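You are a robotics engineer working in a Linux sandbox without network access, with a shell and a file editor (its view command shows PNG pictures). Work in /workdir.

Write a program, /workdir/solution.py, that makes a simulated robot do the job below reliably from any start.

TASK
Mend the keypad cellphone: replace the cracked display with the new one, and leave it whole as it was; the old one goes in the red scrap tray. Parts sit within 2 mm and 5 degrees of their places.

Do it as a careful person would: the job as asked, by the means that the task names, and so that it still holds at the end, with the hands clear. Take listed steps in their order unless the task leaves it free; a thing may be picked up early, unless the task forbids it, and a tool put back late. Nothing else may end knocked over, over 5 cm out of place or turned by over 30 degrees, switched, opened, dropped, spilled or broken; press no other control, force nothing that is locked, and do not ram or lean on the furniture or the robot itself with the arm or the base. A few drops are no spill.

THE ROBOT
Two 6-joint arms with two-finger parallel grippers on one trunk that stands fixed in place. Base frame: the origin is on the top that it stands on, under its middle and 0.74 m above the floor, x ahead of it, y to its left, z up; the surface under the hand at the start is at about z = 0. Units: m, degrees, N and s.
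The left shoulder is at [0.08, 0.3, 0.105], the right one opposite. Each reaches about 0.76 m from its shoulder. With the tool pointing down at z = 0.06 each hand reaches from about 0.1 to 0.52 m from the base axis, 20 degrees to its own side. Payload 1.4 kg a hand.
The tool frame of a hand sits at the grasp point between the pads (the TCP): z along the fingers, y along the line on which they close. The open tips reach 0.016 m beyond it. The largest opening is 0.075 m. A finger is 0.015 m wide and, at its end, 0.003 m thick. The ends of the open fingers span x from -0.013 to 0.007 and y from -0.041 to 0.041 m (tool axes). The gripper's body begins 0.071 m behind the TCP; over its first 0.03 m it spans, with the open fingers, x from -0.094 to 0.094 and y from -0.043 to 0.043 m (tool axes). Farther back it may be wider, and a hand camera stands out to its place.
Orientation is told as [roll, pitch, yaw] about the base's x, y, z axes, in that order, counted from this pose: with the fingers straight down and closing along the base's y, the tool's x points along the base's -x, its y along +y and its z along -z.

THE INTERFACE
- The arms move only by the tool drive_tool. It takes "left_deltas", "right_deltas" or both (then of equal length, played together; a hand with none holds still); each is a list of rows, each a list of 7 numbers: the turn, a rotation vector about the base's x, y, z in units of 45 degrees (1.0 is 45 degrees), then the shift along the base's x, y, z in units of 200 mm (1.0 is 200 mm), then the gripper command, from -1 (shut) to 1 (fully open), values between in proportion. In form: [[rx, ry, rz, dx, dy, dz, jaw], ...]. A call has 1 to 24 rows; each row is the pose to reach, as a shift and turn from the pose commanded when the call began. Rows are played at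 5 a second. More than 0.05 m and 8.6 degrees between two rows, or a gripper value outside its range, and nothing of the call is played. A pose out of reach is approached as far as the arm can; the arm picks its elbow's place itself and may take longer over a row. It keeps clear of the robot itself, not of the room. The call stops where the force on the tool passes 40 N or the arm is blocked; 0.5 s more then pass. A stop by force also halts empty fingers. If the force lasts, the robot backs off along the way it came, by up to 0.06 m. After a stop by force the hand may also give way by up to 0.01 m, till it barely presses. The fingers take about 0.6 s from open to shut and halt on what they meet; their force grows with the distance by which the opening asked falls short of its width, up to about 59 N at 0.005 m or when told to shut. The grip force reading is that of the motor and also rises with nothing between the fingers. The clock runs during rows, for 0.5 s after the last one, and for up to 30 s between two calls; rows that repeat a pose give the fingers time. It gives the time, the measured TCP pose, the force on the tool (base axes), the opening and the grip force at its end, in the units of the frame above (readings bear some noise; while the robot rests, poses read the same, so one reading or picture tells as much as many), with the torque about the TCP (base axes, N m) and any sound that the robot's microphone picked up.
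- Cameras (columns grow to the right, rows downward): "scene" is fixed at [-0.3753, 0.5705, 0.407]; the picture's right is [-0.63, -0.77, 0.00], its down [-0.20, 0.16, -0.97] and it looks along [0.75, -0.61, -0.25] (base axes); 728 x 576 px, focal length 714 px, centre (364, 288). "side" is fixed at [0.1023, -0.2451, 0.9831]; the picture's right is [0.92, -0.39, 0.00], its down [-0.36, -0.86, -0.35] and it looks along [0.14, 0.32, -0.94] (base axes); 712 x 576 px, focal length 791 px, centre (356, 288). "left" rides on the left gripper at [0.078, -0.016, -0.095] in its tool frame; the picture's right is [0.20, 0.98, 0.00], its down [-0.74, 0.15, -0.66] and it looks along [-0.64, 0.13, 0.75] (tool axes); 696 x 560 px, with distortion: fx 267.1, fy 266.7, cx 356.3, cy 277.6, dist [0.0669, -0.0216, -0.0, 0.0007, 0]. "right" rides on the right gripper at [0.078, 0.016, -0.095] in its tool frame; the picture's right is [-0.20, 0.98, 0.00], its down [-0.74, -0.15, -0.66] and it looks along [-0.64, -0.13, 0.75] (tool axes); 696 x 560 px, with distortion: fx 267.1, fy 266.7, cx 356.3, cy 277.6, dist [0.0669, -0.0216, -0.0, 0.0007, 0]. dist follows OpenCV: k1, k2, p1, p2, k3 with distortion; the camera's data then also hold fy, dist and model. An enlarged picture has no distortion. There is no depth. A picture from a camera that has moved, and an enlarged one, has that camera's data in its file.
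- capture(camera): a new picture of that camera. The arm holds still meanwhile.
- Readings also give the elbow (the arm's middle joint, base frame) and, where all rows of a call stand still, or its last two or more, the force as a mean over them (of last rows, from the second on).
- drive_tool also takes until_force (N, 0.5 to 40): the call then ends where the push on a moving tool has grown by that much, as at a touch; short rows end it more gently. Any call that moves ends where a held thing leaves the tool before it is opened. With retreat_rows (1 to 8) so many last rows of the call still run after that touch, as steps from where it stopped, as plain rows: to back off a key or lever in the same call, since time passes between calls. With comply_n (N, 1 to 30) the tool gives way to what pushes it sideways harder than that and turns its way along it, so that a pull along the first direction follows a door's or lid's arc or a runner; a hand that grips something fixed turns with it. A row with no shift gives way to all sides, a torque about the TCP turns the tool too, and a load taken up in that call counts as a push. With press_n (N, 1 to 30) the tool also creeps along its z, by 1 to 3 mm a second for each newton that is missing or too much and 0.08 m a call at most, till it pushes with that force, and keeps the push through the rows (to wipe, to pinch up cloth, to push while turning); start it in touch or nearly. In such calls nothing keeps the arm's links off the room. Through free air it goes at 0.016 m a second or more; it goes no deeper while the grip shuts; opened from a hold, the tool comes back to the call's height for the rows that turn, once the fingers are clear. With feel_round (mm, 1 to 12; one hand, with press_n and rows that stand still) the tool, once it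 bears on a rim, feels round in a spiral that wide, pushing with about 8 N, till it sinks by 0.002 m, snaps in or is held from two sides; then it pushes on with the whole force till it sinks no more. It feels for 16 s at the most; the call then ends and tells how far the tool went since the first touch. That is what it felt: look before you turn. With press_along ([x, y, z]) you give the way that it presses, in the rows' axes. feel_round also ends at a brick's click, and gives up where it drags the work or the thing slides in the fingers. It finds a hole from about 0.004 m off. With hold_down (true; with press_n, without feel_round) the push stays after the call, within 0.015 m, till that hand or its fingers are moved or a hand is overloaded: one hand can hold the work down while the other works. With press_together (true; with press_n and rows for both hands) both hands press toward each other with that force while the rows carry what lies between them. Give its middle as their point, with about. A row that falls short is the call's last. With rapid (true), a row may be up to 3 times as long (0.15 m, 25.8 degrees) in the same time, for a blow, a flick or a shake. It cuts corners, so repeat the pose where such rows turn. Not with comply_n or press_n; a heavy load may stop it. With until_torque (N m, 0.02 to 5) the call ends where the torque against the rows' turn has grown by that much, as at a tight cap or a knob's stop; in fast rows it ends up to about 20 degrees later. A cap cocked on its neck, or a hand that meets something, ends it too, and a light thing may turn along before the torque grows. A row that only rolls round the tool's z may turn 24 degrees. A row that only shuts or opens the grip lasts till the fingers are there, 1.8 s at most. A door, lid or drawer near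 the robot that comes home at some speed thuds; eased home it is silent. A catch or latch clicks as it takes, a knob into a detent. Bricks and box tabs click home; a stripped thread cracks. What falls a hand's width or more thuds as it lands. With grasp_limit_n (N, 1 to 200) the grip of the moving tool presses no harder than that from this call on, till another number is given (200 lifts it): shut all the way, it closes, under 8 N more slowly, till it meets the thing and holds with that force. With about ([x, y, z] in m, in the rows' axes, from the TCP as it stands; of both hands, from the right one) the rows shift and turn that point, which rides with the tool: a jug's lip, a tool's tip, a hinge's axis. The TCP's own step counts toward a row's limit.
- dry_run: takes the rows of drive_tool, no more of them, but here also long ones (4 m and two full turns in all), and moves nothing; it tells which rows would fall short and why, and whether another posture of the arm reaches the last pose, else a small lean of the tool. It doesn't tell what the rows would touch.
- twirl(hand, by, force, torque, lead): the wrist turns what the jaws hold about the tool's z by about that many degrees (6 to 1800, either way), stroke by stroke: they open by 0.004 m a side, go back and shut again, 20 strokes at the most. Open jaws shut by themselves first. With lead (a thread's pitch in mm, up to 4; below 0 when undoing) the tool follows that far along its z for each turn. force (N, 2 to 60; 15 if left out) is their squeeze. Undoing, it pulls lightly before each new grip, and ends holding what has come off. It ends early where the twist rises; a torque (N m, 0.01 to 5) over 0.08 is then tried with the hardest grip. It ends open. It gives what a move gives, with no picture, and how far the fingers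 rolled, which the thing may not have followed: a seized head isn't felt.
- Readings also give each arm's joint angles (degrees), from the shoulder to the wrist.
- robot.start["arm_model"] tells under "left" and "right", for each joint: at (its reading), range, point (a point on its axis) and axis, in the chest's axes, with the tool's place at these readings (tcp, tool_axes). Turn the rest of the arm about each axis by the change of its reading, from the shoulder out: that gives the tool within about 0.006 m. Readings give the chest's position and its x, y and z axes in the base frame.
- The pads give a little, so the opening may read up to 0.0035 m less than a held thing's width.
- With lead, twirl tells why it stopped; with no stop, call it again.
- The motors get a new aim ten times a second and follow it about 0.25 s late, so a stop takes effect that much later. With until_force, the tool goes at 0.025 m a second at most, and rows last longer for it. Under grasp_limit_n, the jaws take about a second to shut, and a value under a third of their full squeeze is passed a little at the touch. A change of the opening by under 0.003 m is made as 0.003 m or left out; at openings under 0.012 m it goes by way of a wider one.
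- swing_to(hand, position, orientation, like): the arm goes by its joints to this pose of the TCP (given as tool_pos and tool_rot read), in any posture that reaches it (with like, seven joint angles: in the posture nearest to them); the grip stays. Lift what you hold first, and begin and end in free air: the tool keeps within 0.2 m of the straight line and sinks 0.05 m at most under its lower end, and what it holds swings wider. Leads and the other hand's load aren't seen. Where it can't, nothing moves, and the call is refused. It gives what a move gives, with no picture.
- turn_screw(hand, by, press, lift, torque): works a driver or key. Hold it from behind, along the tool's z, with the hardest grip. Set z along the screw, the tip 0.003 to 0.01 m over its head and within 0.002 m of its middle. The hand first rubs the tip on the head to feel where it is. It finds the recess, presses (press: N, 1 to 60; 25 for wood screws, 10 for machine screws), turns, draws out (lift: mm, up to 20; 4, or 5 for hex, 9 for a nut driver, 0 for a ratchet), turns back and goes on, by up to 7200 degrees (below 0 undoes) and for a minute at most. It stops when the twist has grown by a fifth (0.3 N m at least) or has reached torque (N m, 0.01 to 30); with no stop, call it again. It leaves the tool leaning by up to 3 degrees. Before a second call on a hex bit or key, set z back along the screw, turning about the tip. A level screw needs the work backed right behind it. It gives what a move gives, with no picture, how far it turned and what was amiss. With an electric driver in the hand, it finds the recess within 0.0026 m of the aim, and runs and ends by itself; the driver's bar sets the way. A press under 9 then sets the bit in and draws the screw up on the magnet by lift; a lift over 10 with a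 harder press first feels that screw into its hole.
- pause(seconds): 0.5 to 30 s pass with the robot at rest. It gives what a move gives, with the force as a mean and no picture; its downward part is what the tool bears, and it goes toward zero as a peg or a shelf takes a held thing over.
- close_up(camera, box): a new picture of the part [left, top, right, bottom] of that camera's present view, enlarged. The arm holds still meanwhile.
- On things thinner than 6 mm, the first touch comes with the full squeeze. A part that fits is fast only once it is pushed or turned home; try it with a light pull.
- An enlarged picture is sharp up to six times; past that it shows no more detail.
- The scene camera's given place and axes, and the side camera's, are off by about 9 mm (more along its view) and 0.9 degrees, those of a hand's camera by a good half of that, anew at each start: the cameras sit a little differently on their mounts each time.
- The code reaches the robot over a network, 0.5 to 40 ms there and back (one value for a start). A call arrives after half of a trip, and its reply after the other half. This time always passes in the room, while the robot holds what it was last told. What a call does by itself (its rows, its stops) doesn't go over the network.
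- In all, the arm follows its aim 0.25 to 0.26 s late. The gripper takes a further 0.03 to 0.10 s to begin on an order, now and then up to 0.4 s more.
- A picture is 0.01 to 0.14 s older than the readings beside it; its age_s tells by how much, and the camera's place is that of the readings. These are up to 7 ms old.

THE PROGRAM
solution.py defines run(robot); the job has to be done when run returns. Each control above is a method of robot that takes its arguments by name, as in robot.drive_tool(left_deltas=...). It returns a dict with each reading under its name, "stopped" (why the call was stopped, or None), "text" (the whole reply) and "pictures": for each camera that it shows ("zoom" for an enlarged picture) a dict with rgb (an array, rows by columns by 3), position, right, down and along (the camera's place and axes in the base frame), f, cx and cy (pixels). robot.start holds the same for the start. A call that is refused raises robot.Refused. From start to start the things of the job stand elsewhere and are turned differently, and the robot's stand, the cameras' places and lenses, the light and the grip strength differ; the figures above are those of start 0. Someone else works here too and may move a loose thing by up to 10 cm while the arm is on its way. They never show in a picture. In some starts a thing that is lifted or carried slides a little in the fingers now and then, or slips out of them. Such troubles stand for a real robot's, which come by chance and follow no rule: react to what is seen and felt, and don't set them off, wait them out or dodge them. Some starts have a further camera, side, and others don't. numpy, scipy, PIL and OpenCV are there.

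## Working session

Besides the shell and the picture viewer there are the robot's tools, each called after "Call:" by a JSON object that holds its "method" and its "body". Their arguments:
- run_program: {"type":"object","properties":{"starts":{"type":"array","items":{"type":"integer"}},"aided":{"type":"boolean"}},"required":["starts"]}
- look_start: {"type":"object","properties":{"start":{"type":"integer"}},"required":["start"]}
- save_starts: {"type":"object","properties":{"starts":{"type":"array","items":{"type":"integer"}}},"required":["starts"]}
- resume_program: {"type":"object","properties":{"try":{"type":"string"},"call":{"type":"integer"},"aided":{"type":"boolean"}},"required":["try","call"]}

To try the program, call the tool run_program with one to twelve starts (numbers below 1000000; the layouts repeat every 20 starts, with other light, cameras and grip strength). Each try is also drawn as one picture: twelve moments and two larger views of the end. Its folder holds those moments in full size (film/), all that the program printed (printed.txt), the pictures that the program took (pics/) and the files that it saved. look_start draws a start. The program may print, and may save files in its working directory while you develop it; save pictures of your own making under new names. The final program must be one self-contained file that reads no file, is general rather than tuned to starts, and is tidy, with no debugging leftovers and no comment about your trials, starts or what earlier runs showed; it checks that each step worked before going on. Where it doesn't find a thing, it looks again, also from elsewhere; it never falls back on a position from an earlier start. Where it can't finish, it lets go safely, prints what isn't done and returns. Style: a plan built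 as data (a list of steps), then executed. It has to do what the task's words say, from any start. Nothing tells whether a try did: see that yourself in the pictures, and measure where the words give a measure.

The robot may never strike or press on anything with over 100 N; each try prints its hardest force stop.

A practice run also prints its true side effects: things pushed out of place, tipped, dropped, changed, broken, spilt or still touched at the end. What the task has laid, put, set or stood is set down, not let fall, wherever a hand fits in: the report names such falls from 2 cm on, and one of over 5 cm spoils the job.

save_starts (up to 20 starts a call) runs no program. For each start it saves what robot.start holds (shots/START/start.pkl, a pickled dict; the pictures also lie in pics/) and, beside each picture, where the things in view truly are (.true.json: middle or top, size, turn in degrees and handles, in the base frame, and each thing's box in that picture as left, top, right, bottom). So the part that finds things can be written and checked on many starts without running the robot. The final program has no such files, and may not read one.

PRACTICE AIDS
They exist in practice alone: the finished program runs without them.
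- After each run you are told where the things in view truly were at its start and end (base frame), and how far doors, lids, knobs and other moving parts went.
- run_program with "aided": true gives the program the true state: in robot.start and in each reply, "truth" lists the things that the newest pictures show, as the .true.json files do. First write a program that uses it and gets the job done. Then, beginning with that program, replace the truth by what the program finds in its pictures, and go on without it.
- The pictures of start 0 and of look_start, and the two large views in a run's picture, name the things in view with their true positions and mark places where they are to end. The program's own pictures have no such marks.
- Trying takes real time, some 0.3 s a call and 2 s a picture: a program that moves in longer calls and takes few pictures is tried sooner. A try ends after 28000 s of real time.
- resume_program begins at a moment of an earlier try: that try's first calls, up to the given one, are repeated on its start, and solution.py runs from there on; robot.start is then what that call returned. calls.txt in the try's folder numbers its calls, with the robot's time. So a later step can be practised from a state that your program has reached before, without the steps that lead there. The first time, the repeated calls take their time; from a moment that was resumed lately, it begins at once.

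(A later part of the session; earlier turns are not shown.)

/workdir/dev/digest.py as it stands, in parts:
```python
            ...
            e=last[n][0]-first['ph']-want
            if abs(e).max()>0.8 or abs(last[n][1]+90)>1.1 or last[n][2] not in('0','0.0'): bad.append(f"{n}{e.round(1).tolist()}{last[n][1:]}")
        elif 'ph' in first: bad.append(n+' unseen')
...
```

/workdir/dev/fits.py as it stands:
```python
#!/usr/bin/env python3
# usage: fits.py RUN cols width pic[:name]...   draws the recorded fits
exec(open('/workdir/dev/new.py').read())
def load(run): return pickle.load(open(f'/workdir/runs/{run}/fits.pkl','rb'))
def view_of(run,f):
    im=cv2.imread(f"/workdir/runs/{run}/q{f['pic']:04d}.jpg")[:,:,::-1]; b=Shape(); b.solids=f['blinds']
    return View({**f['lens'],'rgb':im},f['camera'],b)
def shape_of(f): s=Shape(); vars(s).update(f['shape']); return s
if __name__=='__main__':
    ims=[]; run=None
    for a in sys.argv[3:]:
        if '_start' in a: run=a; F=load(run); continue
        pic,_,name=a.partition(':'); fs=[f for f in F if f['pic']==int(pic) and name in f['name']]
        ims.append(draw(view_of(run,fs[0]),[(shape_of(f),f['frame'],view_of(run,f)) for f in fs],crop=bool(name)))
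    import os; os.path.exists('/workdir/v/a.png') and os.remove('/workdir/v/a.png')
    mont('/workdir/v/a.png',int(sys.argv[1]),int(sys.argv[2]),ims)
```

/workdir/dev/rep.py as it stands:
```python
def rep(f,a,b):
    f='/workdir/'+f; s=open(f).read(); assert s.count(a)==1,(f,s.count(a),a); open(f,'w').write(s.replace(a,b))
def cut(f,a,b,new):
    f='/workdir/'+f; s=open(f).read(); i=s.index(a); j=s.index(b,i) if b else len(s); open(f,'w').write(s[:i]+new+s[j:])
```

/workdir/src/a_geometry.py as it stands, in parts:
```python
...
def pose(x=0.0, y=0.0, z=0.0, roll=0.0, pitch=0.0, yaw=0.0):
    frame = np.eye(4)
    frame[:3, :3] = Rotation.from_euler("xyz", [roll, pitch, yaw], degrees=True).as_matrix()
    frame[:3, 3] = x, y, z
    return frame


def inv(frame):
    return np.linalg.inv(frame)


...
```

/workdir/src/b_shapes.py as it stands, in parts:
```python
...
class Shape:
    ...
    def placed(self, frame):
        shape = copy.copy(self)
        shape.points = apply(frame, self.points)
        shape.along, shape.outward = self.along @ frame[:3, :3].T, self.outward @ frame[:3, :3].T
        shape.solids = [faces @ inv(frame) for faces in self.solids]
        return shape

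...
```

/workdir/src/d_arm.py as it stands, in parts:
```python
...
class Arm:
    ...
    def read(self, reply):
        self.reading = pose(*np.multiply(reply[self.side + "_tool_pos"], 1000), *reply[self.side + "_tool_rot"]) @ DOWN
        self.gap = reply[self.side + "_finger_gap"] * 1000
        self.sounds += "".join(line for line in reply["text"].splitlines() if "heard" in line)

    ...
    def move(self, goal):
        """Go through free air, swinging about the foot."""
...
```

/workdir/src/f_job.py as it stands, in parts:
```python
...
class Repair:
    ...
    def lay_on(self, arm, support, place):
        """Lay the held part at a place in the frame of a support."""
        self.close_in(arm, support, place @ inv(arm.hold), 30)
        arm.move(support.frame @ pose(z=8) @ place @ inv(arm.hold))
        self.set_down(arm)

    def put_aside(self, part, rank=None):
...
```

View /workdir/runs/019_start11/film.png

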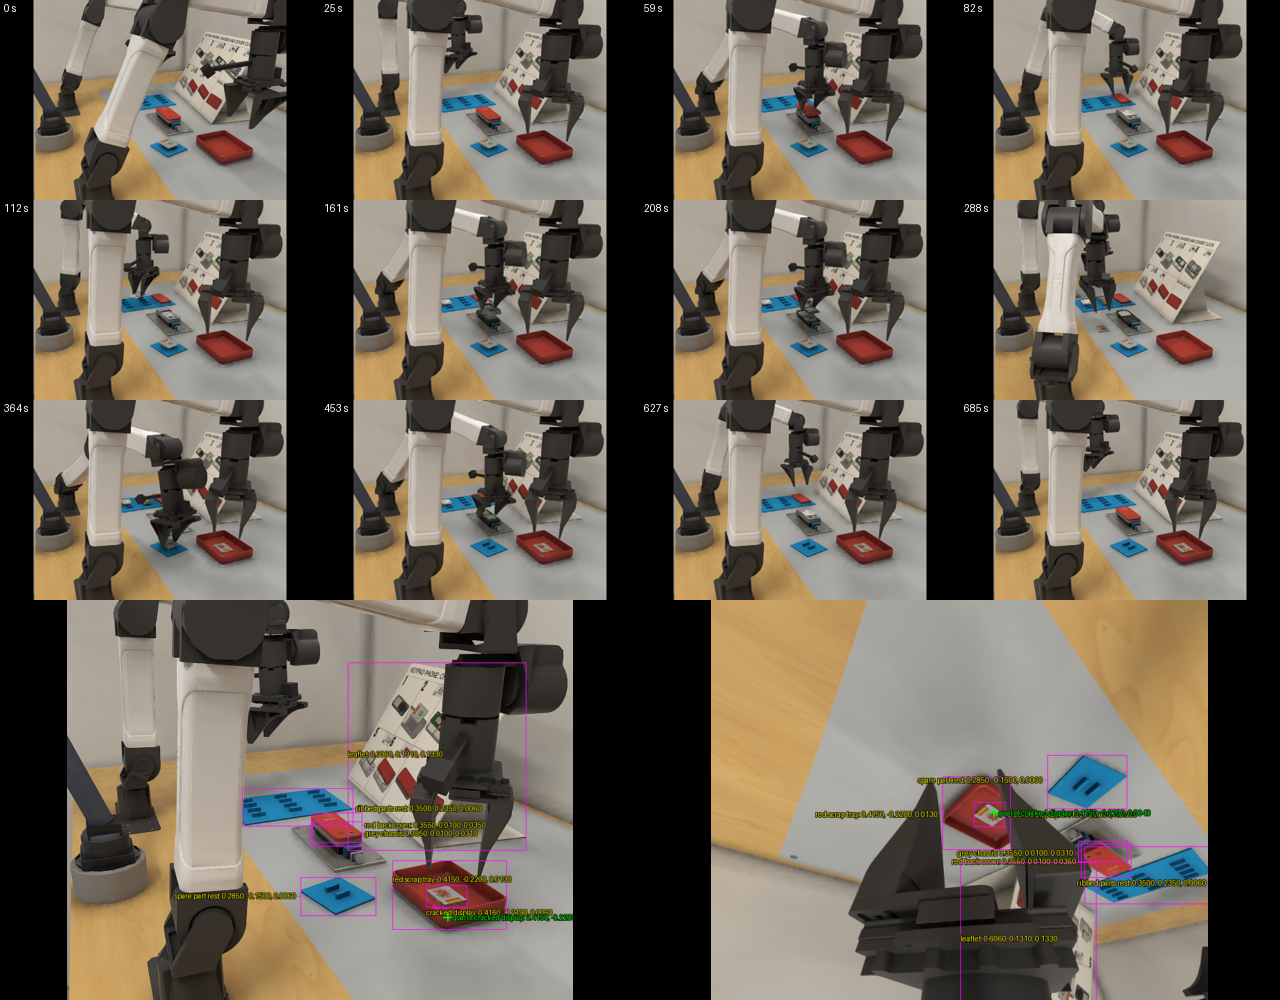

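```bash
cd /workdir; export OMP_NUM_THREADS=1 OPENBLAS_NUM_THREADS=1; R=$(cd runs; ls -d 019_* 018_start1 018_start4 018_start9 018_start12); python3 dev/resid.py "ribbed rest" 5 $R 2>&1 | grep -v Warn;  python3 dev/groups.py "ribbed rest" 5 $R; grep "q.* ribbed" runs/019_start2/log.txt runs/019_start5/log.txt | cut -c1-70
```

```text
                                 1    12     4     9    11    17     2     3     5     7
z  1.20 BLUE   NEAR -x n  22 -0.02 -0.04 -0.01 -0.01 -0.02 -0.04 -0.04 -0.00 -0.04 -0.02 | -0.03 none 0.00
z  1.20 BLUE   NEAR +x n   7 -0.05 -0.06     - -0.01 -0.12 -0.09     -     -     - -0.04 | -0.06 none 0.00
z  3.00 BLUE   FAR  +y n  22  0.02  0.02  0.03  0.04  0.02  0.03  0.04  0.06  0.06  0.01 |  0.02 none 0.16
z  3.00 BLUE   FAR  -x n  11 -0.01 -0.01 -0.03 -0.00  0.01 -0.02 -0.03 -0.01     - -0.04 | -0.01 none 0.00
z  3.00 BLUE   FAR  -y n  23  0.02  0.02 -0.01  0.00  0.04  0.02 -0.01 -0.01  0.01  0.02 |  0.02 none 0.03
z  3.00 BLUE   FAR  +x n  19 -0.01 -0.02 -0.02 -0.01  0.00  0.00 -0.00 -0.01 -0.01 -0.00 | -0.01 none 0.00
z 12.00 LIGHT  ALL  +y n   8 -0.00  0.03  0.01 -0.05 -0.02  0.04 -0.10 -0.08 -0.06 -0.00 | -0.01 none 0.28
z 12.00 LIGHT  ALL  -x n  34 -0.02  0.02  0.04 -0.00  0.00  0.05  0.08 -0.01  0.10  0.02 |  0.02 none 0.21
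z 12.00 LIGHT  ALL  -y n   8  0.03 -0.02  0.03 -0.04 -0.05 -0.04  0.01 -0.02 -0.08 -0.13 | -0.02 none 0.29
z 12.00 LIGHT  ALL  +x n  34  0.06  0.00  0.05 -0.00  0.02 -0.01  0.02 -0.02 -0.03 -0.02 |  0.00 none 0.24
                              1   12    4    9   11   17    2    3    5    7
z  1.20 BLUE   NEAR n   29  100  100  100  100  100  100  100  100  100  100
z  3.00 BLUE   FAR  n   75   98  100  100   94   94  100   85   87   85   93
z 12.00 LIGHT  ALL  n   85   66   81   77   71   70   83   69   73   65   74
mean                         87   93   92   86   84   92   80   82   80   85
min                          71   80   79   71   71   79   59   60   59   71
runs/019_start2/log.txt:  16   search q16 ribbed rest 0.95/244 moved [
runs/019_start2/log.txt:  17   search q17 ribbed rest 0.97/244 moved [
runs/019_start2/log.txt:  43   search q43 ribbed rest 0.99/162 moved [
runs/019_start2/log.txt:  46   search q46 ribbed rest 0.97/143 moved [
runs/019_start2/log.txt:  79   search q79 ribbed rest 0.68/215 moved [
runs/019_start2/log.txt:  82   search q82 ribbed rest 0.68/201 moved [
runs/019_start2/log.txt: 133   search q133 ribbed rest 0.60/202 moved 
runs/019_start2/log.txt: 136   search q136 ribbed rest 0.59/197 moved 
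runs/019_start5/log.txt:  16   search q16 ribbed rest 0.90/247 moved [
runs/019_start5/log.txt:  17   search q17 ribbed rest 0.95/247 moved [
runs/019_start5/log.txt:  42   search q42 ribbed rest 0.96/171 moved [
runs/019_start5/log.txt:  45   search q45 ribbed rest 0.95/157 moved [
runs/019_start5/log.txt:  76   search q76 ribbed rest 0.70/225 moved [
runs/019_start5/log.txt:  79   search q79 ribbed rest 0.70/225 moved [
runs/019_start5/log.txt: 130   search q130 ribbed rest 0.65/213 moved 
runs/019_start5/log.txt: 133   search q133 ribbed rest 0.59/205 moved 
```

```bash
cd /workdir; python3 - <<'EOF'
exec(open('dev/rep.py').read())
J='src/f_job.py'
rep(J,'''        arm.move(support.frame @ pose(z=8) @ place @ inv(arm.hold))
''','''        arm.move(support.frame @ pose(z=8) @ place @ inv(arm.hold))
        support.shape.solids += arm.part.shape.placed(place).solids  # from now on it hides some of the support
''')
EOF
sed -i 's/abs(e).max()>0.8/abs(e).max()>1.1/' dev/digest.py; dev/mk.sh
```

```text
1284 solution.py
```

Call:
{"method": "run_program", "body": {"starts": [28,33,34,35,38,39,20,21,22,23,24,25], "aided": true}}

```text
start 28: the program ran to its end; ended at 567 s after 399 calls; force stops 6, the hardest at 44 N; side effects: none; picture: runs/020_start28/film.png
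truly, at the start (base frame, m): new display middle [0.204, -0.001, 0.014], turned -81.0 degrees; grey chassis middle [0.305, 0.11, 0.031], turned -90.0 degrees; red back cover middle [0.305, 0.11, 0.035], turned -90.0 degrees; scrap top [0.365, -0.12, 0.004], turned -90.0 degrees; ribbed parts rest middle [0.3, 0.335, 0.006], turned -90.0 degrees; red scrap tray middle [0.365, -0.12, 0.013], turned -90.0 degrees; leaflet middle [0.584, 0.02, 0.133], turned -77.0 degrees; spare part rest middle [0.204, -0.001, 0.006], turned -81.0 degrees
truly, at the end (base frame, m): new display middle [0.305, 0.092, 0.025], turned -90.0 degrees; long green board middle [0.314, 0.304, 0.011], turned -92.0 degrees; white battery middle [0.199, 0.214, 0.003], turned -90.0 degrees; grey chassis middle [0.264, 0.461, 0.006], turned 0.0 degrees; red back cover middle [0.371, 0.344, 0.01], turned -90.0 degrees; cracked display middle [0.368, -0.121, 0.006], turned -90.0 degrees; scrap top [0.365, -0.12, 0.004], turned -90.0 degrees; ribbed parts rest middle [0.294, 0.344, 0.006], turned -90.0 degrees; red scrap tray middle [0.365, -0.12, 0.013], turned -90.0 degrees; spare part rest middle [0.204, -0.001, 0.006], turned -81.0 degrees; leaflet middle [0.584, 0.02, 0.133], turned -77.0 degrees
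233 put_in board !! the board slipped from the fingers
263 put_in board !! the left arm was stopped in row 10 (left hand): the force on the tool passed its limit at 42 N (the readings are from after the stop); the commanded pose is now the measured one
287 put_in board !! the left arm was stopped in row 10 (left hand): the force on the tool passed its limit at 41 N (the readings are from after the stop); the commanded pose is now the measured one
315 put_in board !! the left arm was stopped in row 10 (left hand): the force on the tool passed its limit at 40 N (the readings are from after the stop); the commanded pose is now the measured one
343 put_in board !! the left arm was stopped in row 10 (left hand): the force on the tool passed its limit at 44 N (the readings are from after the stop); the commanded pose is now the measured one
371 put_in board !! the left arm was stopped in row 10 (left hand): the force on the tool passed its limit at 40 N (the readings are from after the stop); the commanded pose is now the measured one
397 put_in board !! the left arm was stopped in row 10 (left hand): the force on the tool passed its limit at 42 N (the readings are from after the stop); the commanded pose is now the measured one
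Stopped: the left arm was stopped in row 10 (left hand): the force on the tool passed its limit at 42 N (the readings are from after the stop); the commanded pose is now the measured one. Not done: put_in board, put_in chassis, put_in battery, put_in back cover, withdraw
calls 399 t 566.7 cpu 39

start 33: the program ran to its end; ended at 640 s after 412 calls; force stops 0; side effects: none; picture: runs/020_start33/film.png
truly, at the start (base frame, m): new display middle [0.136, 0.044, 0.014], turned -101.0 degrees; grey chassis middle [0.255, 0.11, 0.031], turned -90.0 degrees; red back cover middle [0.255, 0.11, 0.035], turned -90.0 degrees; scrap top [0.315, -0.12, 0.004], turned -90.0 degrees; leaflet middle [0.545, 0.2, 0.133], turned -92.0 degrees; ribbed parts rest middle [0.25, 0.335, 0.006], turned -90.0 degrees; red scrap tray middle [0.315, -0.12, 0.013], turned -90.0 degrees; spare part rest middle [0.136, 0.044, 0.006], turned -101.0 degrees
truly, at the end (base frame, m): new display middle [0.255, 0.092, 0.025], turned -90.0 degrees; long green board middle [0.255, 0.11, 0.029], turned -90.0 degrees; grey chassis middle [0.255, 0.11, 0.031], turned -90.0 degrees; red back cover middle [0.255, 0.11, 0.035], turned -90.0 degrees; cracked display middle [0.318, -0.119, 0.006], turned -90.0 degrees; scrap top [0.315, -0.12, 0.004], turned -90.0 degrees; ribbed parts rest middle [0.25, 0.335, 0.006], turned -90.0 degrees; leaflet middle [0.545, 0.2, 0.133], turned -92.0 degrees; red scrap tray middle [0.315, -0.12, 0.013], turned -90.0 degrees; spare part rest middle [0.136, 0.044, 0.006], turned -101.0 degrees
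252 put_in board !! the board slipped from the fingers
The new display is in, the phone is whole again, and the cracked display lies in the scrap tray.
calls 412 t 640.0 cpu 50

start 34: the program ran to its end; ended at 600 s after 376 calls; force stops 0; side effects: none; picture: runs/020_start34/film.png
truly, at the start (base frame, m): new display middle [0.232, -0.067, 0.014], turned -75.0 degrees; grey chassis middle [0.355, 0.11, 0.031], turned -90.0 degrees; red back cover middle [0.355, 0.11, 0.035], turned -90.0 degrees; scrap top [0.415, -0.12, 0.004], turned -90.0 degrees; ribbed parts rest middle [0.35, 0.335, 0.006], turned -90.0 degrees; red scrap tray middle [0.415, -0.12, 0.013], turned -90.0 degrees; spare part rest middle [0.232, -0.067, 0.006], turned -75.0 degrees; leaflet middle [0.634, 0.042, 0.133], turned -88.0 degrees
truly, at the end (base frame, m): new display middle [0.355, 0.092, 0.025], turned -90.0 degrees; grey chassis middle [0.355, 0.11, 0.031], turned -90.0 degrees; red back cover middle [0.355, 0.11, 0.035], turned -90.0 degrees; cracked display middle [0.416, -0.118, 0.006], turned -90.0 degrees; scrap top [0.415, -0.12, 0.004], turned -90.0 degrees; ribbed parts rest middle [0.35, 0.335, 0.006], turned -90.0 degrees; red scrap tray middle [0.415, -0.12, 0.013], turned -90.0 degrees; spare part rest middle [0.232, -0.067, 0.006], turned -75.0 degrees; leaflet middle [0.634, 0.042, 0.133], turned -88.0 degrees
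The new display is in, the phone is whole again, and the cracked display lies in the scrap tray.
calls 376 t 600.0 cpu 47

start 35: the program ran to its end; ended at 693 s after 390 calls; force stops 0; side effects: none; picture: runs/020_start35/film.png
truly, at the start (base frame, m): new display middle [0.184, 0.037, 0.014], turned -120.0 degrees; grey chassis middle [0.305, 0.11, 0.031], turned -90.0 degrees; red back cover middle [0.305, 0.11, 0.035], turned -90.0 degrees; scrap top [0.365, -0.12, 0.004], turned -90.0 degrees; ribbed parts rest middle [0.3, 0.335, 0.006], turned -90.0 degrees; leaflet middle [0.565, 0.158, 0.133], turned -96.0 degrees; red scrap tray middle [0.365, -0.12, 0.013], turned -90.0 degrees; spare part rest middle [0.184, 0.037, 0.006], turned -120.0 degrees
truly, at the end (base frame, m): new display middle [0.305, 0.092, 0.025], turned -90.0 degrees; long green board middle [0.305, 0.11, 0.029], turned -90.0 degrees; white battery middle [0.226, 0.335, 0.015], turned 90.0 degrees; grey chassis middle [0.199, 0.184, 0.006], turned 90.0 degrees; red back cover middle [0.376, 0.335, 0.01], turned 90.0 degrees; cracked display middle [0.368, -0.119, 0.006], turned -90.0 degrees; scrap top [0.365, -0.12, 0.004], turned -90.0 degrees; ribbed parts rest middle [0.3, 0.335, 0.006], turned -90.0 degrees; red scrap tray middle [0.365, -0.12, 0.013], turned -90.0 degrees; leaflet middle [0.565, 0.158, 0.133], turned -96.0 degrees; spare part rest middle [0.184, 0.037, 0.006], turned -120.0 degrees
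211 put_in new display !! the phone is out of the left hand's reach
302 put_in chassis !! the chassis has shifted in the fingers
333 put_in chassis !! the left hand is far from its goal
343 put_in chassis !! the left hand is far from its goal
352 put_in chassis !! the left hand is far from its goal
360 put_in chassis !! the left hand is far from its goal
368 put_in chassis !! the left hand is far from its goal
377 put_in chassis !! the left hand is far from its goal
Stopped: the left hand is far from its goal. Not done: put_in chassis, put_in battery, put_in back cover, withdraw
calls 390 t 693.1 cpu 61

start 38: the program ran to its end; ended at 681 s after 431 calls; force stops 0; side effects: none; picture: runs/020_start38/film.png
truly, at the start (base frame, m): new display middle [0.215, -0.077, 0.014], turned -62.0 degrees; grey chassis middle [0.355, 0.01, 0.031], turned -90.0 degrees; red back cover middle [0.355, 0.01, 0.035], turned -90.0 degrees; scrap top [0.415, -0.22, 0.004], turned -90.0 degrees; red scrap tray middle [0.415, -0.22, 0.013], turned -90.0 degrees; ribbed parts rest middle [0.35, 0.235, 0.006], turned -90.0 degrees; spare part rest middle [0.215, -0.077, 0.006], turned -62.0 degrees; leaflet middle [0.63, -0.063, 0.133], turned -81.0 degrees
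truly, at the end (base frame, m): new display middle [0.355, -0.008, 0.025], turned -90.0 degrees; grey chassis middle [0.355, 0.01, 0.031], turned -90.0 degrees; red back cover middle [0.355, 0.01, 0.035], turned -90.0 degrees; cracked display middle [0.417, -0.22, 0.006], turned 90.0 degrees; scrap top [0.415, -0.22, 0.004], turned -90.0 degrees; ribbed parts rest middle [0.35, 0.235, 0.006], turned -90.0 degrees; red scrap tray middle [0.415, -0.22, 0.013], turned -90.0 degrees; spare part rest middle [0.215, -0.077, 0.006], turned -62.0 degrees; leaflet middle [0.63, -0.063, 0.133], turned -81.0 degrees
The new display is in, the phone is whole again, and the cracked display lies in the scrap tray.
calls 431 t 681.2 cpu 52

start 39: the program ran to its end; ended at 577 s after 421 calls; force stops 1, the hardest at 40 N; side effects: none; picture: runs/020_start39/film.png
truly, at the start (base frame, m): new display middle [0.236, 0.005, 0.014], turned -111.0 degrees; grey chassis middle [0.355, 0.11, 0.031], turned -90.0 degrees; red back cover middle [0.355, 0.11, 0.035], turned -90.0 degrees; scrap top [0.415, -0.12, 0.004], turned -90.0 degrees; ribbed parts rest middle [0.35, 0.335, 0.006], turned -90.0 degrees; red scrap tray middle [0.415, -0.12, 0.013], turned -90.0 degrees; leaflet middle [0.627, 0.161, 0.133], turned -89.0 degrees; spare part rest middle [0.236, 0.005, 0.006], turned -111.0 degrees
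truly, at the end (base frame, m): new display middle [0.236, 0.005, 0.014], turned -111.0 degrees; long green board middle [0.373, 0.213, 0.006], turned -8.0 degrees; white battery middle [0.275, 0.336, 0.015], turned 89.0 degrees; grey chassis middle [0.259, 0.207, 0.008], turned -90.0 degrees; red back cover middle [0.425, 0.337, 0.01], turned 90.0 degrees; cracked display middle [0.355, 0.092, 0.025], turned -90.0 degrees; scrap top [0.415, -0.12, 0.004], turned -90.0 degrees; ribbed parts rest middle [0.35, 0.335, 0.006], turned -90.0 degrees; spare part rest middle [0.236, 0.005, 0.006], turned -111.0 degrees; leaflet middle [0.627, 0.161, 0.133], turned -89.0 degrees; red scrap tray middle [0.415, -0.12, 0.013], turned -90.0 degrees
123 put_aside board  !! the board slipped from the fingers
143 put_aside board  !! the board slipped from the fingers
200 put_aside board  !! the board cannot be gripped well
255 put_aside board  !! the board cannot be gripped well
310 put_aside board  !! the board cannot be gripped well
365 put_aside board  !! the board cannot be gripped well
420 put_aside board  !! the board cannot be gripped well
421 give_up  !! the left arm was stopped in row 1 (left hand): the force on the tool passed its limit at 40 N (the readings are from after the stop); the commanded pose is now the measured one
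Stopped: the board cannot be gripped well. Not done: put_aside board, discard cracked display, put_in new display, put_in board, put_in chassis, put_in battery, put_in back cover, withdraw
calls 421 t 577.2 cpu 37

start 20: the program ran to its end; ended at 561 s after 381 calls; force stops 0; side effects: none; picture: runs/020_start20/film.png
truly, at the start (base frame, m): new display middle [0.192, 0.005, 0.014], turned -107.0 degrees; grey chassis middle [0.305, 0.11, 0.031], turned -90.0 degrees; red back cover middle [0.305, 0.11, 0.035], turned -90.0 degrees; scrap top [0.365, -0.12, 0.004], turned -90.0 degrees; ribbed parts rest middle [0.3, 0.335, 0.006], turned -90.0 degrees; leaflet middle [0.567, 0.212, 0.133], turned -77.0 degrees; red scrap tray middle [0.365, -0.12, 0.013], turned -90.0 degrees; spare part rest middle [0.192, 0.005, 0.006], turned -107.0 degrees
truly, at the end (base frame, m): new display middle [0.305, 0.092, 0.025], turned -90.0 degrees; white battery middle [0.305, 0.107, 0.034], turned -90.0 degrees; grey chassis middle [0.305, 0.11, 0.031], turned -90.0 degrees; red back cover middle [0.305, 0.11, 0.035], turned -90.0 degrees; cracked display middle [0.363, -0.124, 0.006], turned 90.0 degrees; scrap top [0.365, -0.12, 0.004], turned -90.0 degrees; ribbed parts rest middle [0.3, 0.335, 0.006], turned -90.0 degrees; red scrap tray middle [0.365, -0.12, 0.013], turned -90.0 degrees; leaflet middle [0.567, 0.212, 0.133], turned -77.0 degrees; spare part rest middle [0.192, 0.005, 0.006], turned -107.0 degrees
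175 discard cracked display !! the cracked display slipped from the fingers
207 put_in new display !! the new display slipped from the fingers
The new display is in, the phone is whole again, and the cracked display lies in the scrap tray.
calls 381 t 560.5 cpu 53

start 21: the program ran to its end; ended at 530 s after 333 calls; force stops 0; side effects: none; picture: runs/020_start21/film.png
truly, at the start (base frame, m): new display middle [0.132, 0.017, 0.014], turned -120.0 degrees; grey chassis middle [0.255, 0.21, 0.031], turned -90.0 degrees; red back cover middle [0.255, 0.21, 0.035], turned -90.0 degrees; scrap top [0.315, -0.02, 0.004], turned -90.0 degrees; leaflet middle [0.528, 0.156, 0.133], turned -80.0 degrees; ribbed parts rest middle [0.25, 0.435, 0.006], turned -90.0 degrees; red scrap tray middle [0.315, -0.02, 0.013], turned -90.0 degrees; spare part rest middle [0.132, 0.017, 0.006], turned -120.0 degrees
truly, at the end (base frame, m): new display middle [0.255, 0.192, 0.025], turned -90.0 degrees; grey chassis middle [0.255, 0.21, 0.031], turned -90.0 degrees; red back cover middle [0.255, 0.21, 0.035], turned -90.0 degrees; cracked display middle [0.316, -0.022, 0.006], turned -90.0 degrees; scrap top [0.315, -0.02, 0.004], turned -90.0 degrees; ribbed parts rest middle [0.25, 0.435, 0.006], turned -90.0 degrees; leaflet middle [0.528, 0.156, 0.133], turned -80.0 degrees; red scrap tray middle [0.315, -0.02, 0.013], turned -90.0 degrees; spare part rest middle [0.132, 0.017, 0.006], turned -120.0 degrees
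The new display is in, the phone is whole again, and the cracked display lies in the scrap tray.
calls 333 t 530.5 cpu 42

start 22: the program ran to its end; ended at 642 s after 404 calls; force stops 0; side effects: none; picture: runs/020_start22/film.png
truly, at the start (base frame, m): new display middle [0.167, -0.149, 0.014], turned -127.0 degrees; grey chassis middle [0.355, 0.01, 0.031], turned -90.0 degrees; red back cover middle [0.355, 0.01, 0.035], turned -90.0 degrees; scrap top [0.415, -0.22, 0.004], turned -90.0 degrees; red scrap tray middle [0.415, -0.22, 0.013], turned -90.0 degrees; ribbed parts rest middle [0.35, 0.235, 0.006], turned -90.0 degrees; leaflet middle [0.579, 0.1, 0.133], turned -91.0 degrees; spare part rest middle [0.167, -0.149, 0.006], turned -127.0 degrees
truly, at the end (base frame, m): new display middle [0.355, -0.008, 0.025], turned -90.0 degrees; grey chassis middle [0.355, 0.01, 0.031], turned -90.0 degrees; red back cover middle [0.355, 0.01, 0.035], turned -90.0 degrees; cracked display middle [0.416, -0.221, 0.006], turned -90.0 degrees; scrap top [0.415, -0.22, 0.004], turned -90.0 degrees; ribbed parts rest middle [0.35, 0.235, 0.006], turned -90.0 degrees; red scrap tray middle [0.415, -0.22, 0.013], turned -90.0 degrees; spare part rest middle [0.167, -0.149, 0.006], turned -127.0 degrees; leaflet middle [0.579, 0.1, 0.133], turned -91.0 degrees
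The new display is in, the phone is whole again, and the cracked display lies in the scrap tray.
calls 404 t 642.1 cpu 49

start 23: the program ran to its end; ended at 646 s after 414 calls; force stops 0; side effects: none; picture: runs/020_start23/film.png
truly, at the start (base frame, m): new display middle [0.175, 0.039, 0.014], turned -109.0 degrees; grey chassis middle [0.355, 0.16, 0.031], turned -90.0 degrees; red back cover middle [0.355, 0.16, 0.035], turned -90.0 degrees; scrap top [0.415, -0.07, 0.004], turned -90.0 degrees; ribbed parts rest middle [0.35, 0.385, 0.006], turned -90.0 degrees; red scrap tray middle [0.415, -0.07, 0.013], turned -90.0 degrees; leaflet middle [0.627, 0.099, 0.133], turned -101.0 degrees; spare part rest middle [0.175, 0.039, 0.006], turned -109.0 degrees
truly, at the end (base frame, m): new display middle [0.355, 0.142, 0.025], turned -90.0 degrees; grey chassis middle [0.355, 0.16, 0.031], turned -90.0 degrees; red back cover middle [0.355, 0.16, 0.035], turned -90.0 degrees; scrap top [0.415, -0.07, 0.004], turned -90.0 degrees; ribbed parts rest middle [0.35, 0.385, 0.006], turned -90.0 degrees; red scrap tray middle [0.415, -0.07, 0.013], turned -90.0 degrees; spare part rest middle [0.175, 0.039, 0.006], turned -109.0 degrees; leaflet middle [0.627, 0.099, 0.133], turned -101.0 degrees
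The new display is in, the phone is whole again, and the cracked display lies in the scrap tray.
calls 414 t 645.8 cpu 50

start 24: the program ran to its end; ended at 544 s after 359 calls; force stops 0; side effects: none; picture: runs/020_start24/film.png
truly, at the start (base frame, m): new display middle [0.124, 0.001, 0.014], turned -91.0 degrees; grey chassis middle [0.255, 0.11, 0.031], turned -90.0 degrees; red back cover middle [0.255, 0.11, 0.035], turned -90.0 degrees; scrap top [0.315, -0.12, 0.004], turned -90.0 degrees; leaflet middle [0.543, 0.197, 0.133], turned -92.0 degrees; ribbed parts rest middle [0.25, 0.335, 0.006], turned -90.0 degrees; red scrap tray middle [0.315, -0.12, 0.013], turned -90.0 degrees; spare part rest middle [0.124, 0.001, 0.006], turned -91.0 degrees
truly, at the end (base frame, m): new display middle [0.255, 0.092, 0.025], turned -90.0 degrees; grey chassis middle [0.255, 0.11, 0.031], turned -90.0 degrees; red back cover middle [0.255, 0.11, 0.035], turned -90.0 degrees; cracked display middle [0.306, -0.112, 0.006], turned -91.0 degrees; scrap top [0.315, -0.12, 0.004], turned -90.0 degrees; ribbed parts rest middle [0.25, 0.335, 0.006], turned -90.0 degrees; red scrap tray middle [0.315, -0.12, 0.013], turned -90.0 degrees; leaflet middle [0.543, 0.197, 0.133], turned -92.0 degrees; spare part rest middle [0.124, 0.001, 0.006], turned -91.0 degrees
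180 discard cracked display !! the cracked display slipped from the fingers
The new display is in, the phone is whole again, and the cracked display lies in the scrap tray.
calls 359 t 544.0 cpu 48

start 25: the program ran to its end; ended at 608 s after 402 calls; force stops 0; side effects: none; picture: runs/020_start25/film.png
truly, at the start (base frame, m): new display middle [0.183, -0.111, 0.014], turned -90.0 degrees; grey chassis middle [0.355, 0.01, 0.031], turned -90.0 degrees; red back cover middle [0.355, 0.01, 0.035], turned -90.0 degrees; scrap top [0.415, -0.22, 0.004], turned -90.0 degrees; ribbed parts rest middle [0.35, 0.235, 0.006], turned -90.0 degrees; red scrap tray middle [0.415, -0.22, 0.013], turned -90.0 degrees; spare part rest middle [0.183, -0.111, 0.006], turned -90.0 degrees; leaflet middle [0.594, 0.021, 0.133], turned -95.0 degrees
truly, at the end (base frame, m): new display middle [0.355, -0.008, 0.025], turned -90.0 degrees; grey chassis middle [0.355, 0.01, 0.031], turned -90.0 degrees; red back cover middle [0.355, 0.01, 0.035], turned -90.0 degrees; cracked display middle [0.417, -0.22, 0.006], turned -90.0 degrees; scrap top [0.415, -0.22, 0.004], turned -90.0 degrees; ribbed parts rest middle [0.35, 0.235, 0.006], turned -90.0 degrees; red scrap tray middle [0.415, -0.22, 0.013], turned -90.0 degrees; spare part rest middle [0.183, -0.111, 0.006], turned -90.0 degrees; leaflet middle [0.594, 0.021, 0.133], turned -95.0 degrees
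The new display is in, the phone is whole again, and the cracked display lies in the scrap tray.
calls 402 t 607.8 cpu 52
```

```bash
cd /workdir; python3 dev/digest.py 020 | cut -c1-260; awk '$1>=222 && $1<=264' runs/020_start28/log.txt | sed 's/truth.*long green board/board/' | cut -c1-175
```

```text
20 tilt 2 grasp 3 2 2 4 2 2 3 4 3 3 3 3 | guide 4+-1 2+1 2+1 3+1 4+1 3+1 | seat 0.4/0.3 0.6/0.1 0.1/-0.1 0.3/0.6 0.1/-0.0 | low | 175:cracked display slipped from the fingers 207:new display slipped from the fingers
21 tilt 1 grasp 3 2 3 2 3 2 3 2 3 3 | guide 2+1 4+1 3+1 2+1 2+1 | seat 0.6/0.5 0.2/0.2 0.1/-0.1 0.5/0.8 0.1/-0.2 | low |
22 tilt 8 grasp 5 7 4 2 2 2 8 3 3 3 4 | guide 5+1 2+1 4+2 7+1 4+1 | seat 0.3/-0.2 0.6/-0.0 0.1/-0.1 0.2/0.3 0.1/-0.1 | low |
23 tilt 1 grasp 3 2 3 6 2 3 4 2 4 3 3 | guide 3+1 2+1 12+4 3+1 6+3 | seat 0.5/0.5 0.5/0.3 0.7/0.0 0.4/0.8 0.0/-0.3 | low |
24 tilt 1 grasp 4 3 4 5 3 3 2 3 2 2 3 | guide 4+0 5+1 3+1 4+1 5+1 | seat 0.6/0.5 0.6/0.3 0.1/-0.0 0.7/0.8 0.2/-0.4 | low | 180:cracked display slipped from the fingers
25 tilt 4 grasp 3 3 4 3 3 3 3 3 2 3 5 | guide 8+3 4+1 8+3 3+1 4+1 | seat 0.2/0.3 0.4/0.1 0.1/-0.1 0.1/0.6 0.0/-0.3 | low |
28 tilt 4 grasp 2 2 3 3 3 3 3 3 11 9 11 11 11 10 | guide 4+1 0+0 | seat 0.1/0.5 | low | board[9.0, 194.0, -17.5](-92.0, '17') chassis unseen battery unseen back cover unseen 233:board slipped from the fingers 263:left arm was stopped in row 10 (left hand): the
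33 tilt 2 grasp 2 2 4 6 2 3 2 4 3 3 4 4 | guide 5+1 0+0 8+1 3+1 5+1 3+1 | seat 0.3/-0.5 0.4/-0.1 0.1/0.0 0.4/0.0 0.0/0.2 | low | 252:board slipped from the fingers
34 tilt 3 grasp 5 2 4 4 2 4 3 3 3 3 3 | guide 2+1 4+1 4+0 2+1 4+1 | seat 0.4/0.0 0.3/0.1 0.0/-0.0 0.5/0.6 0.0/-0.1 | low |
35 tilt 4 grasp 5 2 2 3 2 3 2 2 2 2 2 | guide 0+0 2+1 3+1 0+0 0+0 0+0 0+0 0+0 0+0 0+0 | seat 0.7/1.4 0.2/0.2 | low phon61 chas67 boar67 new64 | chassis[1.0, -6.0, 17.3](-91.0, '3') battery unseen back cover unseen 211:phone is out of the left hand's reach 302:
38 tilt 2 grasp 5 8 6 8 3 4 3 5 3 4 2 | guide 7+0 9+2 3+1 2+1 4+1 | seat 0.1/0.4 0.3/0.2 0.2/-0.0 0.2/0.5 0.2/-0.1 | low |
39 tilt 6 grasp 3 2 2 3 3 24 24 24 24 24 | guide | seat | low | new display unseen board unseen chassis unseen battery unseen back cover unseen 123:board slipped from the fingers 143:board slipped from the fingers 200:board cannot be gripped well 255:board can
 222   search q222 board 0.99/348 moved [1.75 0.56 -0.42 -0.33 -0.47 -0.18] at [300.65 336.03 13.16 0.10 0.22 -89.45] 0.2s
 223    l 10x[-0.09 -1.14 -11.91 -0.72 0.57 0.16]  T [300.90 339.20 33.77 0.05 1.15 -89.22] F [-0.6, -0.4, 1.6] gap 46.0  
 224   track q224 board 0.98/348 moved [-0.82 -0.26 -0.45 -0.20 -0.14 0.21] at [300.38 336.85 12.71 -0.10 0.08 -89.24] 0.0s
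 225    l 10x[-0.29 -2.23 -0.19 -1.07 0.07 -0.05]  T [300.10 336.80 33.87 0.23 -0.10 -89.04] F [0.5, 0.1, 1.1] gap 46.0  
 226   track q226 board 0.98/348 moved [-0.17 0.12 0.08 -0.10 -0.04 -0.04] at [300.50 337.02 12.79 -0.20 0.03 -89.29] 0.0s
 227    l 10x[0.27 0.11 -6.20 0.09 0.37 -0.16]  T [300.80 336.90 27.77 -0.26 0.28 -89.27] F [0.1, -0.3, 0.4] gap 46.0  
 228   track q228 board 0.98/348 moved [0.37 -0.00 -0.30 0.04 0.04 -0.03] at [300.50 336.65 12.49 -0.16 0.08 -89.31] 0.0s
 229    l 3x[0.00 0.00 0.00 0.00 0.00 0.00] {'grasp_limit_n': 20} T [300.90 337.10 27.67 -0.16 -0.02 -89.25] F [1.1, -0.3, 4.8] gap 41.0  
 230    l 7x[-1.48 -0.23 16.00 0.00 0.00 0.00]  T [301.60 336.80 41.77 0.14 -0.02 -89.35] F [-1.4, 0.3, -1.0] gap 41.0  
 231   search q231 board 0.98/309 moved [-0.25 0.40 0.24 -0.15 0.02 -0.03] at [301.68 336.61 26.83 -0.01 0.09 -89.44] 0.2s
 231 HOLD board [-0.21 -0.08 0.23 0.15 -0.11 0.10] tilt [-0.88 3.92 0.00] shift [0.00 0.00 -3.23]
 231 -- guide_in board t=342.5
 232    l 5x[0.00 0.00 24.23 0.00 0.00 0.00]  T [300.50 337.00 65.47 -0.16 -0.02 -89.35] F [0.9, 0.5, -2.3] gap 41.0  
 233    l 15x[1.71 -238.54 0.53 -3.37 -0.10 0.11]  T [331.30 235.90 67.87 0.48 -0.26 -90.08] F [0.8, -0.7, 0.7] gap 21.1 stopped in row 7 (left hand): the held thing left the 
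 233 !! Lost('the board slipped from the fingers')
 233 board [320.0, 295.0, 12.0] -92.0 17; grey chassis [264.0, 461.0, 6.0] 0.0 0; red back cover [377.0, 335.0, 10.0] -90.0 0; ribbed parts rest [300.0, 335.0, 6.0] -90.0 0; r
 233 == recover  t=346.7
 234    l 5x[0.00 0.00 12.13 -0.00 0.00 0.00]  T [331.60 235.00 78.37 0.38 -0.16 -90.19] F [1.1, -0.9, -1.2] gap 0.0  
 234 -- find_again board t=348.2
 234 -- find board   t=348.2
 235    l 6x[-8.98 2.74 48.40 -0.43 4.40 16.85]  T [324.10 238.60 127.77 -3.26 1.24 -73.95] F [-3.1, 0.4, -1.0] gap 0.0  
 236   search q236 board 0.94/344 moved [-52.95 8.19 8.45 -17.34 0.17 -17.63] at [317.33 291.75 8.45 -17.34 0.17 -91.58] 0.4s
 236   search q236 board 0.95/344 moved [-52.95 8.22 -5.62 -17.09 0.14 -17.62] at [317.36 291.75 8.38 -17.09 0.14 -91.56] 0.4s
 236   search q236 board 0.94/344 moved [-52.96 8.19 -19.52 -17.34 0.18 -17.63] at [317.32 291.76 8.48 -17.34 0.18 -91.58] 0.4s
 237   search q237 board 1.00/338 moved [0.08 0.11 0.10 -0.35 0.46 0.08] at [317.49 291.67 8.44 -17.44 0.60 -91.62] 0.3s
 237 board [320.0, 295.0, 12.0] -92.0 17; white battery [199.0, 214.0, 3.0] -90.0 0; grey chassis [264.0, 461.0, 6.0] 0.0 0; red back cover [377.0, 335.0, 10.0] -90.0 0; ribbe
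 237 == put_in board t=349.9
 237 -- pick_up board left t=349.9
 237 -- grasp left board board t=349.9
 238    l 7x[-2.21 52.80 -47.77 -0.44 14.22 -17.37]  T [321.10 291.90 80.77 -17.24 0.90 -90.59] F [-0.4, -0.5, 1.4] gap 46.8  
 239   search q239 board 0.95/348 moved [-3.15 0.30 -2.12 0.06 0.01 -0.65] at [317.23 294.85 6.36 -17.38 0.42 -92.24] 0.4s
 240    l 5x[0.51 2.68 -0.77 -0.33 0.18 -1.68]  T [321.00 294.10 79.37 -17.91 0.35 -92.36] F [2.9, -0.8, 0.3] gap 46.8  
 241    l 5x[5.38 0.18 -43.71 0.05 -0.53 0.11]  T [323.10 294.80 37.87 -17.90 0.34 -92.36] F [2.0, -0.3, 1.3] gap 46.8  
 242   search q242 board 0.98/348 moved [-0.37 0.91 0.38 -0.17 -0.06 0.06] at [318.22 295.18 6.45 -17.55 0.38 -92.17] 0.3s
 243    l 10x[1.14 0.01 -11.58 0.01 -0.28 0.11]  T [326.30 295.30 25.97 -17.50 0.73 -92.38] F [-0.7, -0.4, 2.3] gap 46.8  
 244   track q244 board 0.99/340 moved [0.74 -0.04 -0.30 -0.05 -0.04 -0.06] at [318.07 294.45 6.17 -17.60 0.32 -92.22] 0.0s
 245    l 10x[-1.81 -0.99 -0.03 -0.36 0.06 0.08]  T [323.90 294.20 26.47 -17.61 0.25 -92.25] F [-0.4, -0.6, 0.7] gap 46.8  
 246   track q246 board 0.98/348 moved [-0.15 -0.11 0.11 -0.09 -0.04 0.01] at [318.00 294.60 6.31 -17.69 0.28 -92.19] 0.0s
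 247    l 10x[-1.23 0.09 -5.98 0.02 0.04 0.03]  T [322.00 294.90 22.27 -17.71 0.45 -92.16] F [0.4, -1.0, 9.9] gap 46.4  
 248   track q248 board 0.97/341 moved [0.14 0.38 -1.00 -0.01 -0.07 0.01] at [318.05 294.47 5.24 -17.70 0.22 -92.16] 0.0s
 249    l 10x[0.32 -0.44 -2.72 -0.17 -0.00 -0.01]  T [323.00 294.20 21.87 -17.61 0.17 -92.04] F [2.9, -3.3, 17.1] gap 46.4  
 250   track q250 board 0.98/348 moved [-0.15 -0.04 -0.19 -0.13 -0.01 0.00] at [317.96 294.62 5.07 -17.83 0.21 -92.16] 0.0s
 251    l 10x[-0.35 0.10 -2.49 0.03 0.15 -0.06]  T [322.70 294.00 21.37 -17.61 0.65 -92.38] F [2.7, -3.2, 19.3] gap 46.4  
 252   track q252 board 0.98/348 moved [0.13 -0.17 -0.49 -0.01 0.05 0.06] at [317.64 294.50 4.66 -17.84 0.28 -92.12] 0.0s
 253    l 10x[-0.36 0.14 -2.40 -0.30 0.17 0.17]  T [321.20 294.70 19.67 -17.91 0.64 -92.38] F [0.1, -3.6, 22.4] gap 46.4  
 254   track q254 board 0.97/348 moved [-0.62 -1.04 -2.14 -0.15 -0.05 0.03] at [316.01 295.19 2.94 -17.99 0.24 -92.07] 0.0s
 255    l 10x[-0.44 0.14 -2.43 -0.34 0.05 0.21]  T [321.30 295.50 19.17 -17.80 0.23 -92.25] F [2.4, -6.1, 26.8] gap 46.4  
 256   track q256 board 0.97/348 moved [-0.62 0.20 -0.35 -0.12 -0.03 0.08] at [316.12 295.81 2.55 -18.11 0.24 -91.98] 0.0s
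 257    l 10x[-0.41 0.05 -2.33 0.00 0.22 0.20]  T [320.40 295.50 17.27 -18.11 0.24 -92.15] F [3.4, -7.5, 29.8] gap 46.4  
 258   track q258 board 0.97/348 moved [0.03 -0.34 -2.05 -0.35 -0.08 0.04] at [315.16 295.82 0.71 -18.45 0.18 -91.92] 0.0s
 259    l 10x[-0.38 0.06 -2.29 -0.03 0.27 0.16]  T [320.20 295.70 16.07 -18.41 0.54 -92.07] F [4.9, -6.4, 32.8] gap 46.0  
 260   track q260 board 0.98/348 moved [-0.35 0.07 -1.25 -0.13 0.12 0.01] at [314.84 296.18 -0.49 -18.59 0.30 -91.95] 0.0s
 261    l 10x[-0.46 0.13 -2.30 -0.17 0.12 0.06]  T [320.00 296.30 15.87 -18.71 0.34 -91.96] F [5.1, -8.0, 38.2] gap 46.0  
 262   track q262 board 0.98/348 moved [-0.55 -0.24 -0.34 -0.06 -0.07 0.04] at [314.52 296.74 -0.74 -18.65 0.24 -91.89] 0.0s
 263    l 10x[-0.56 0.12 -2.36 -0.05 -0.03 0.03]  T [321.70 295.90 21.57 -17.91 0.65 -91.98] F [0.5, -3.7, 17.7] gap 46.4 stopped in row 10 (left hand): the force on the tool 
 263 !! Trouble('the left arm was stopped in row 10 (left hand): the force on the tool passed its limit at 42 N (the readings are from after the stop); the commanded pose is n
 263 board [319.0, 297.0, 11.0] -92.0 17; white battery [199.0, 214.0, 3.0] -90.0 0; grey chassis [264.0, 461.0, 6.0] 0.0 0; red back cover [376.0, 337.0, 10.0] -90.0 0; ribbe
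 263 == recover  t=385.4
 264    l 5x[0.00 0.00 58.43 0.00 0.00 0.00]  T [322.40 295.40 71.57 -18.41 0.74 -92.18] F [0.3, -0.7, -1.9] gap 46.8  
 264 board [319.0, 297.0, 12.0] -92.0 17; white battery [199.0, 214.0, 3.0] -90.0 0; grey chassis [264.0, 461.0, 6.0] 0.0 0; red back cover [376.0, 337.0, 10.0] -90.0 0; ribbe
 264 == put_in board t=387.0
 264 -- pick_up board left t=387.0
 264 -- grasp left board board t=387.0
```

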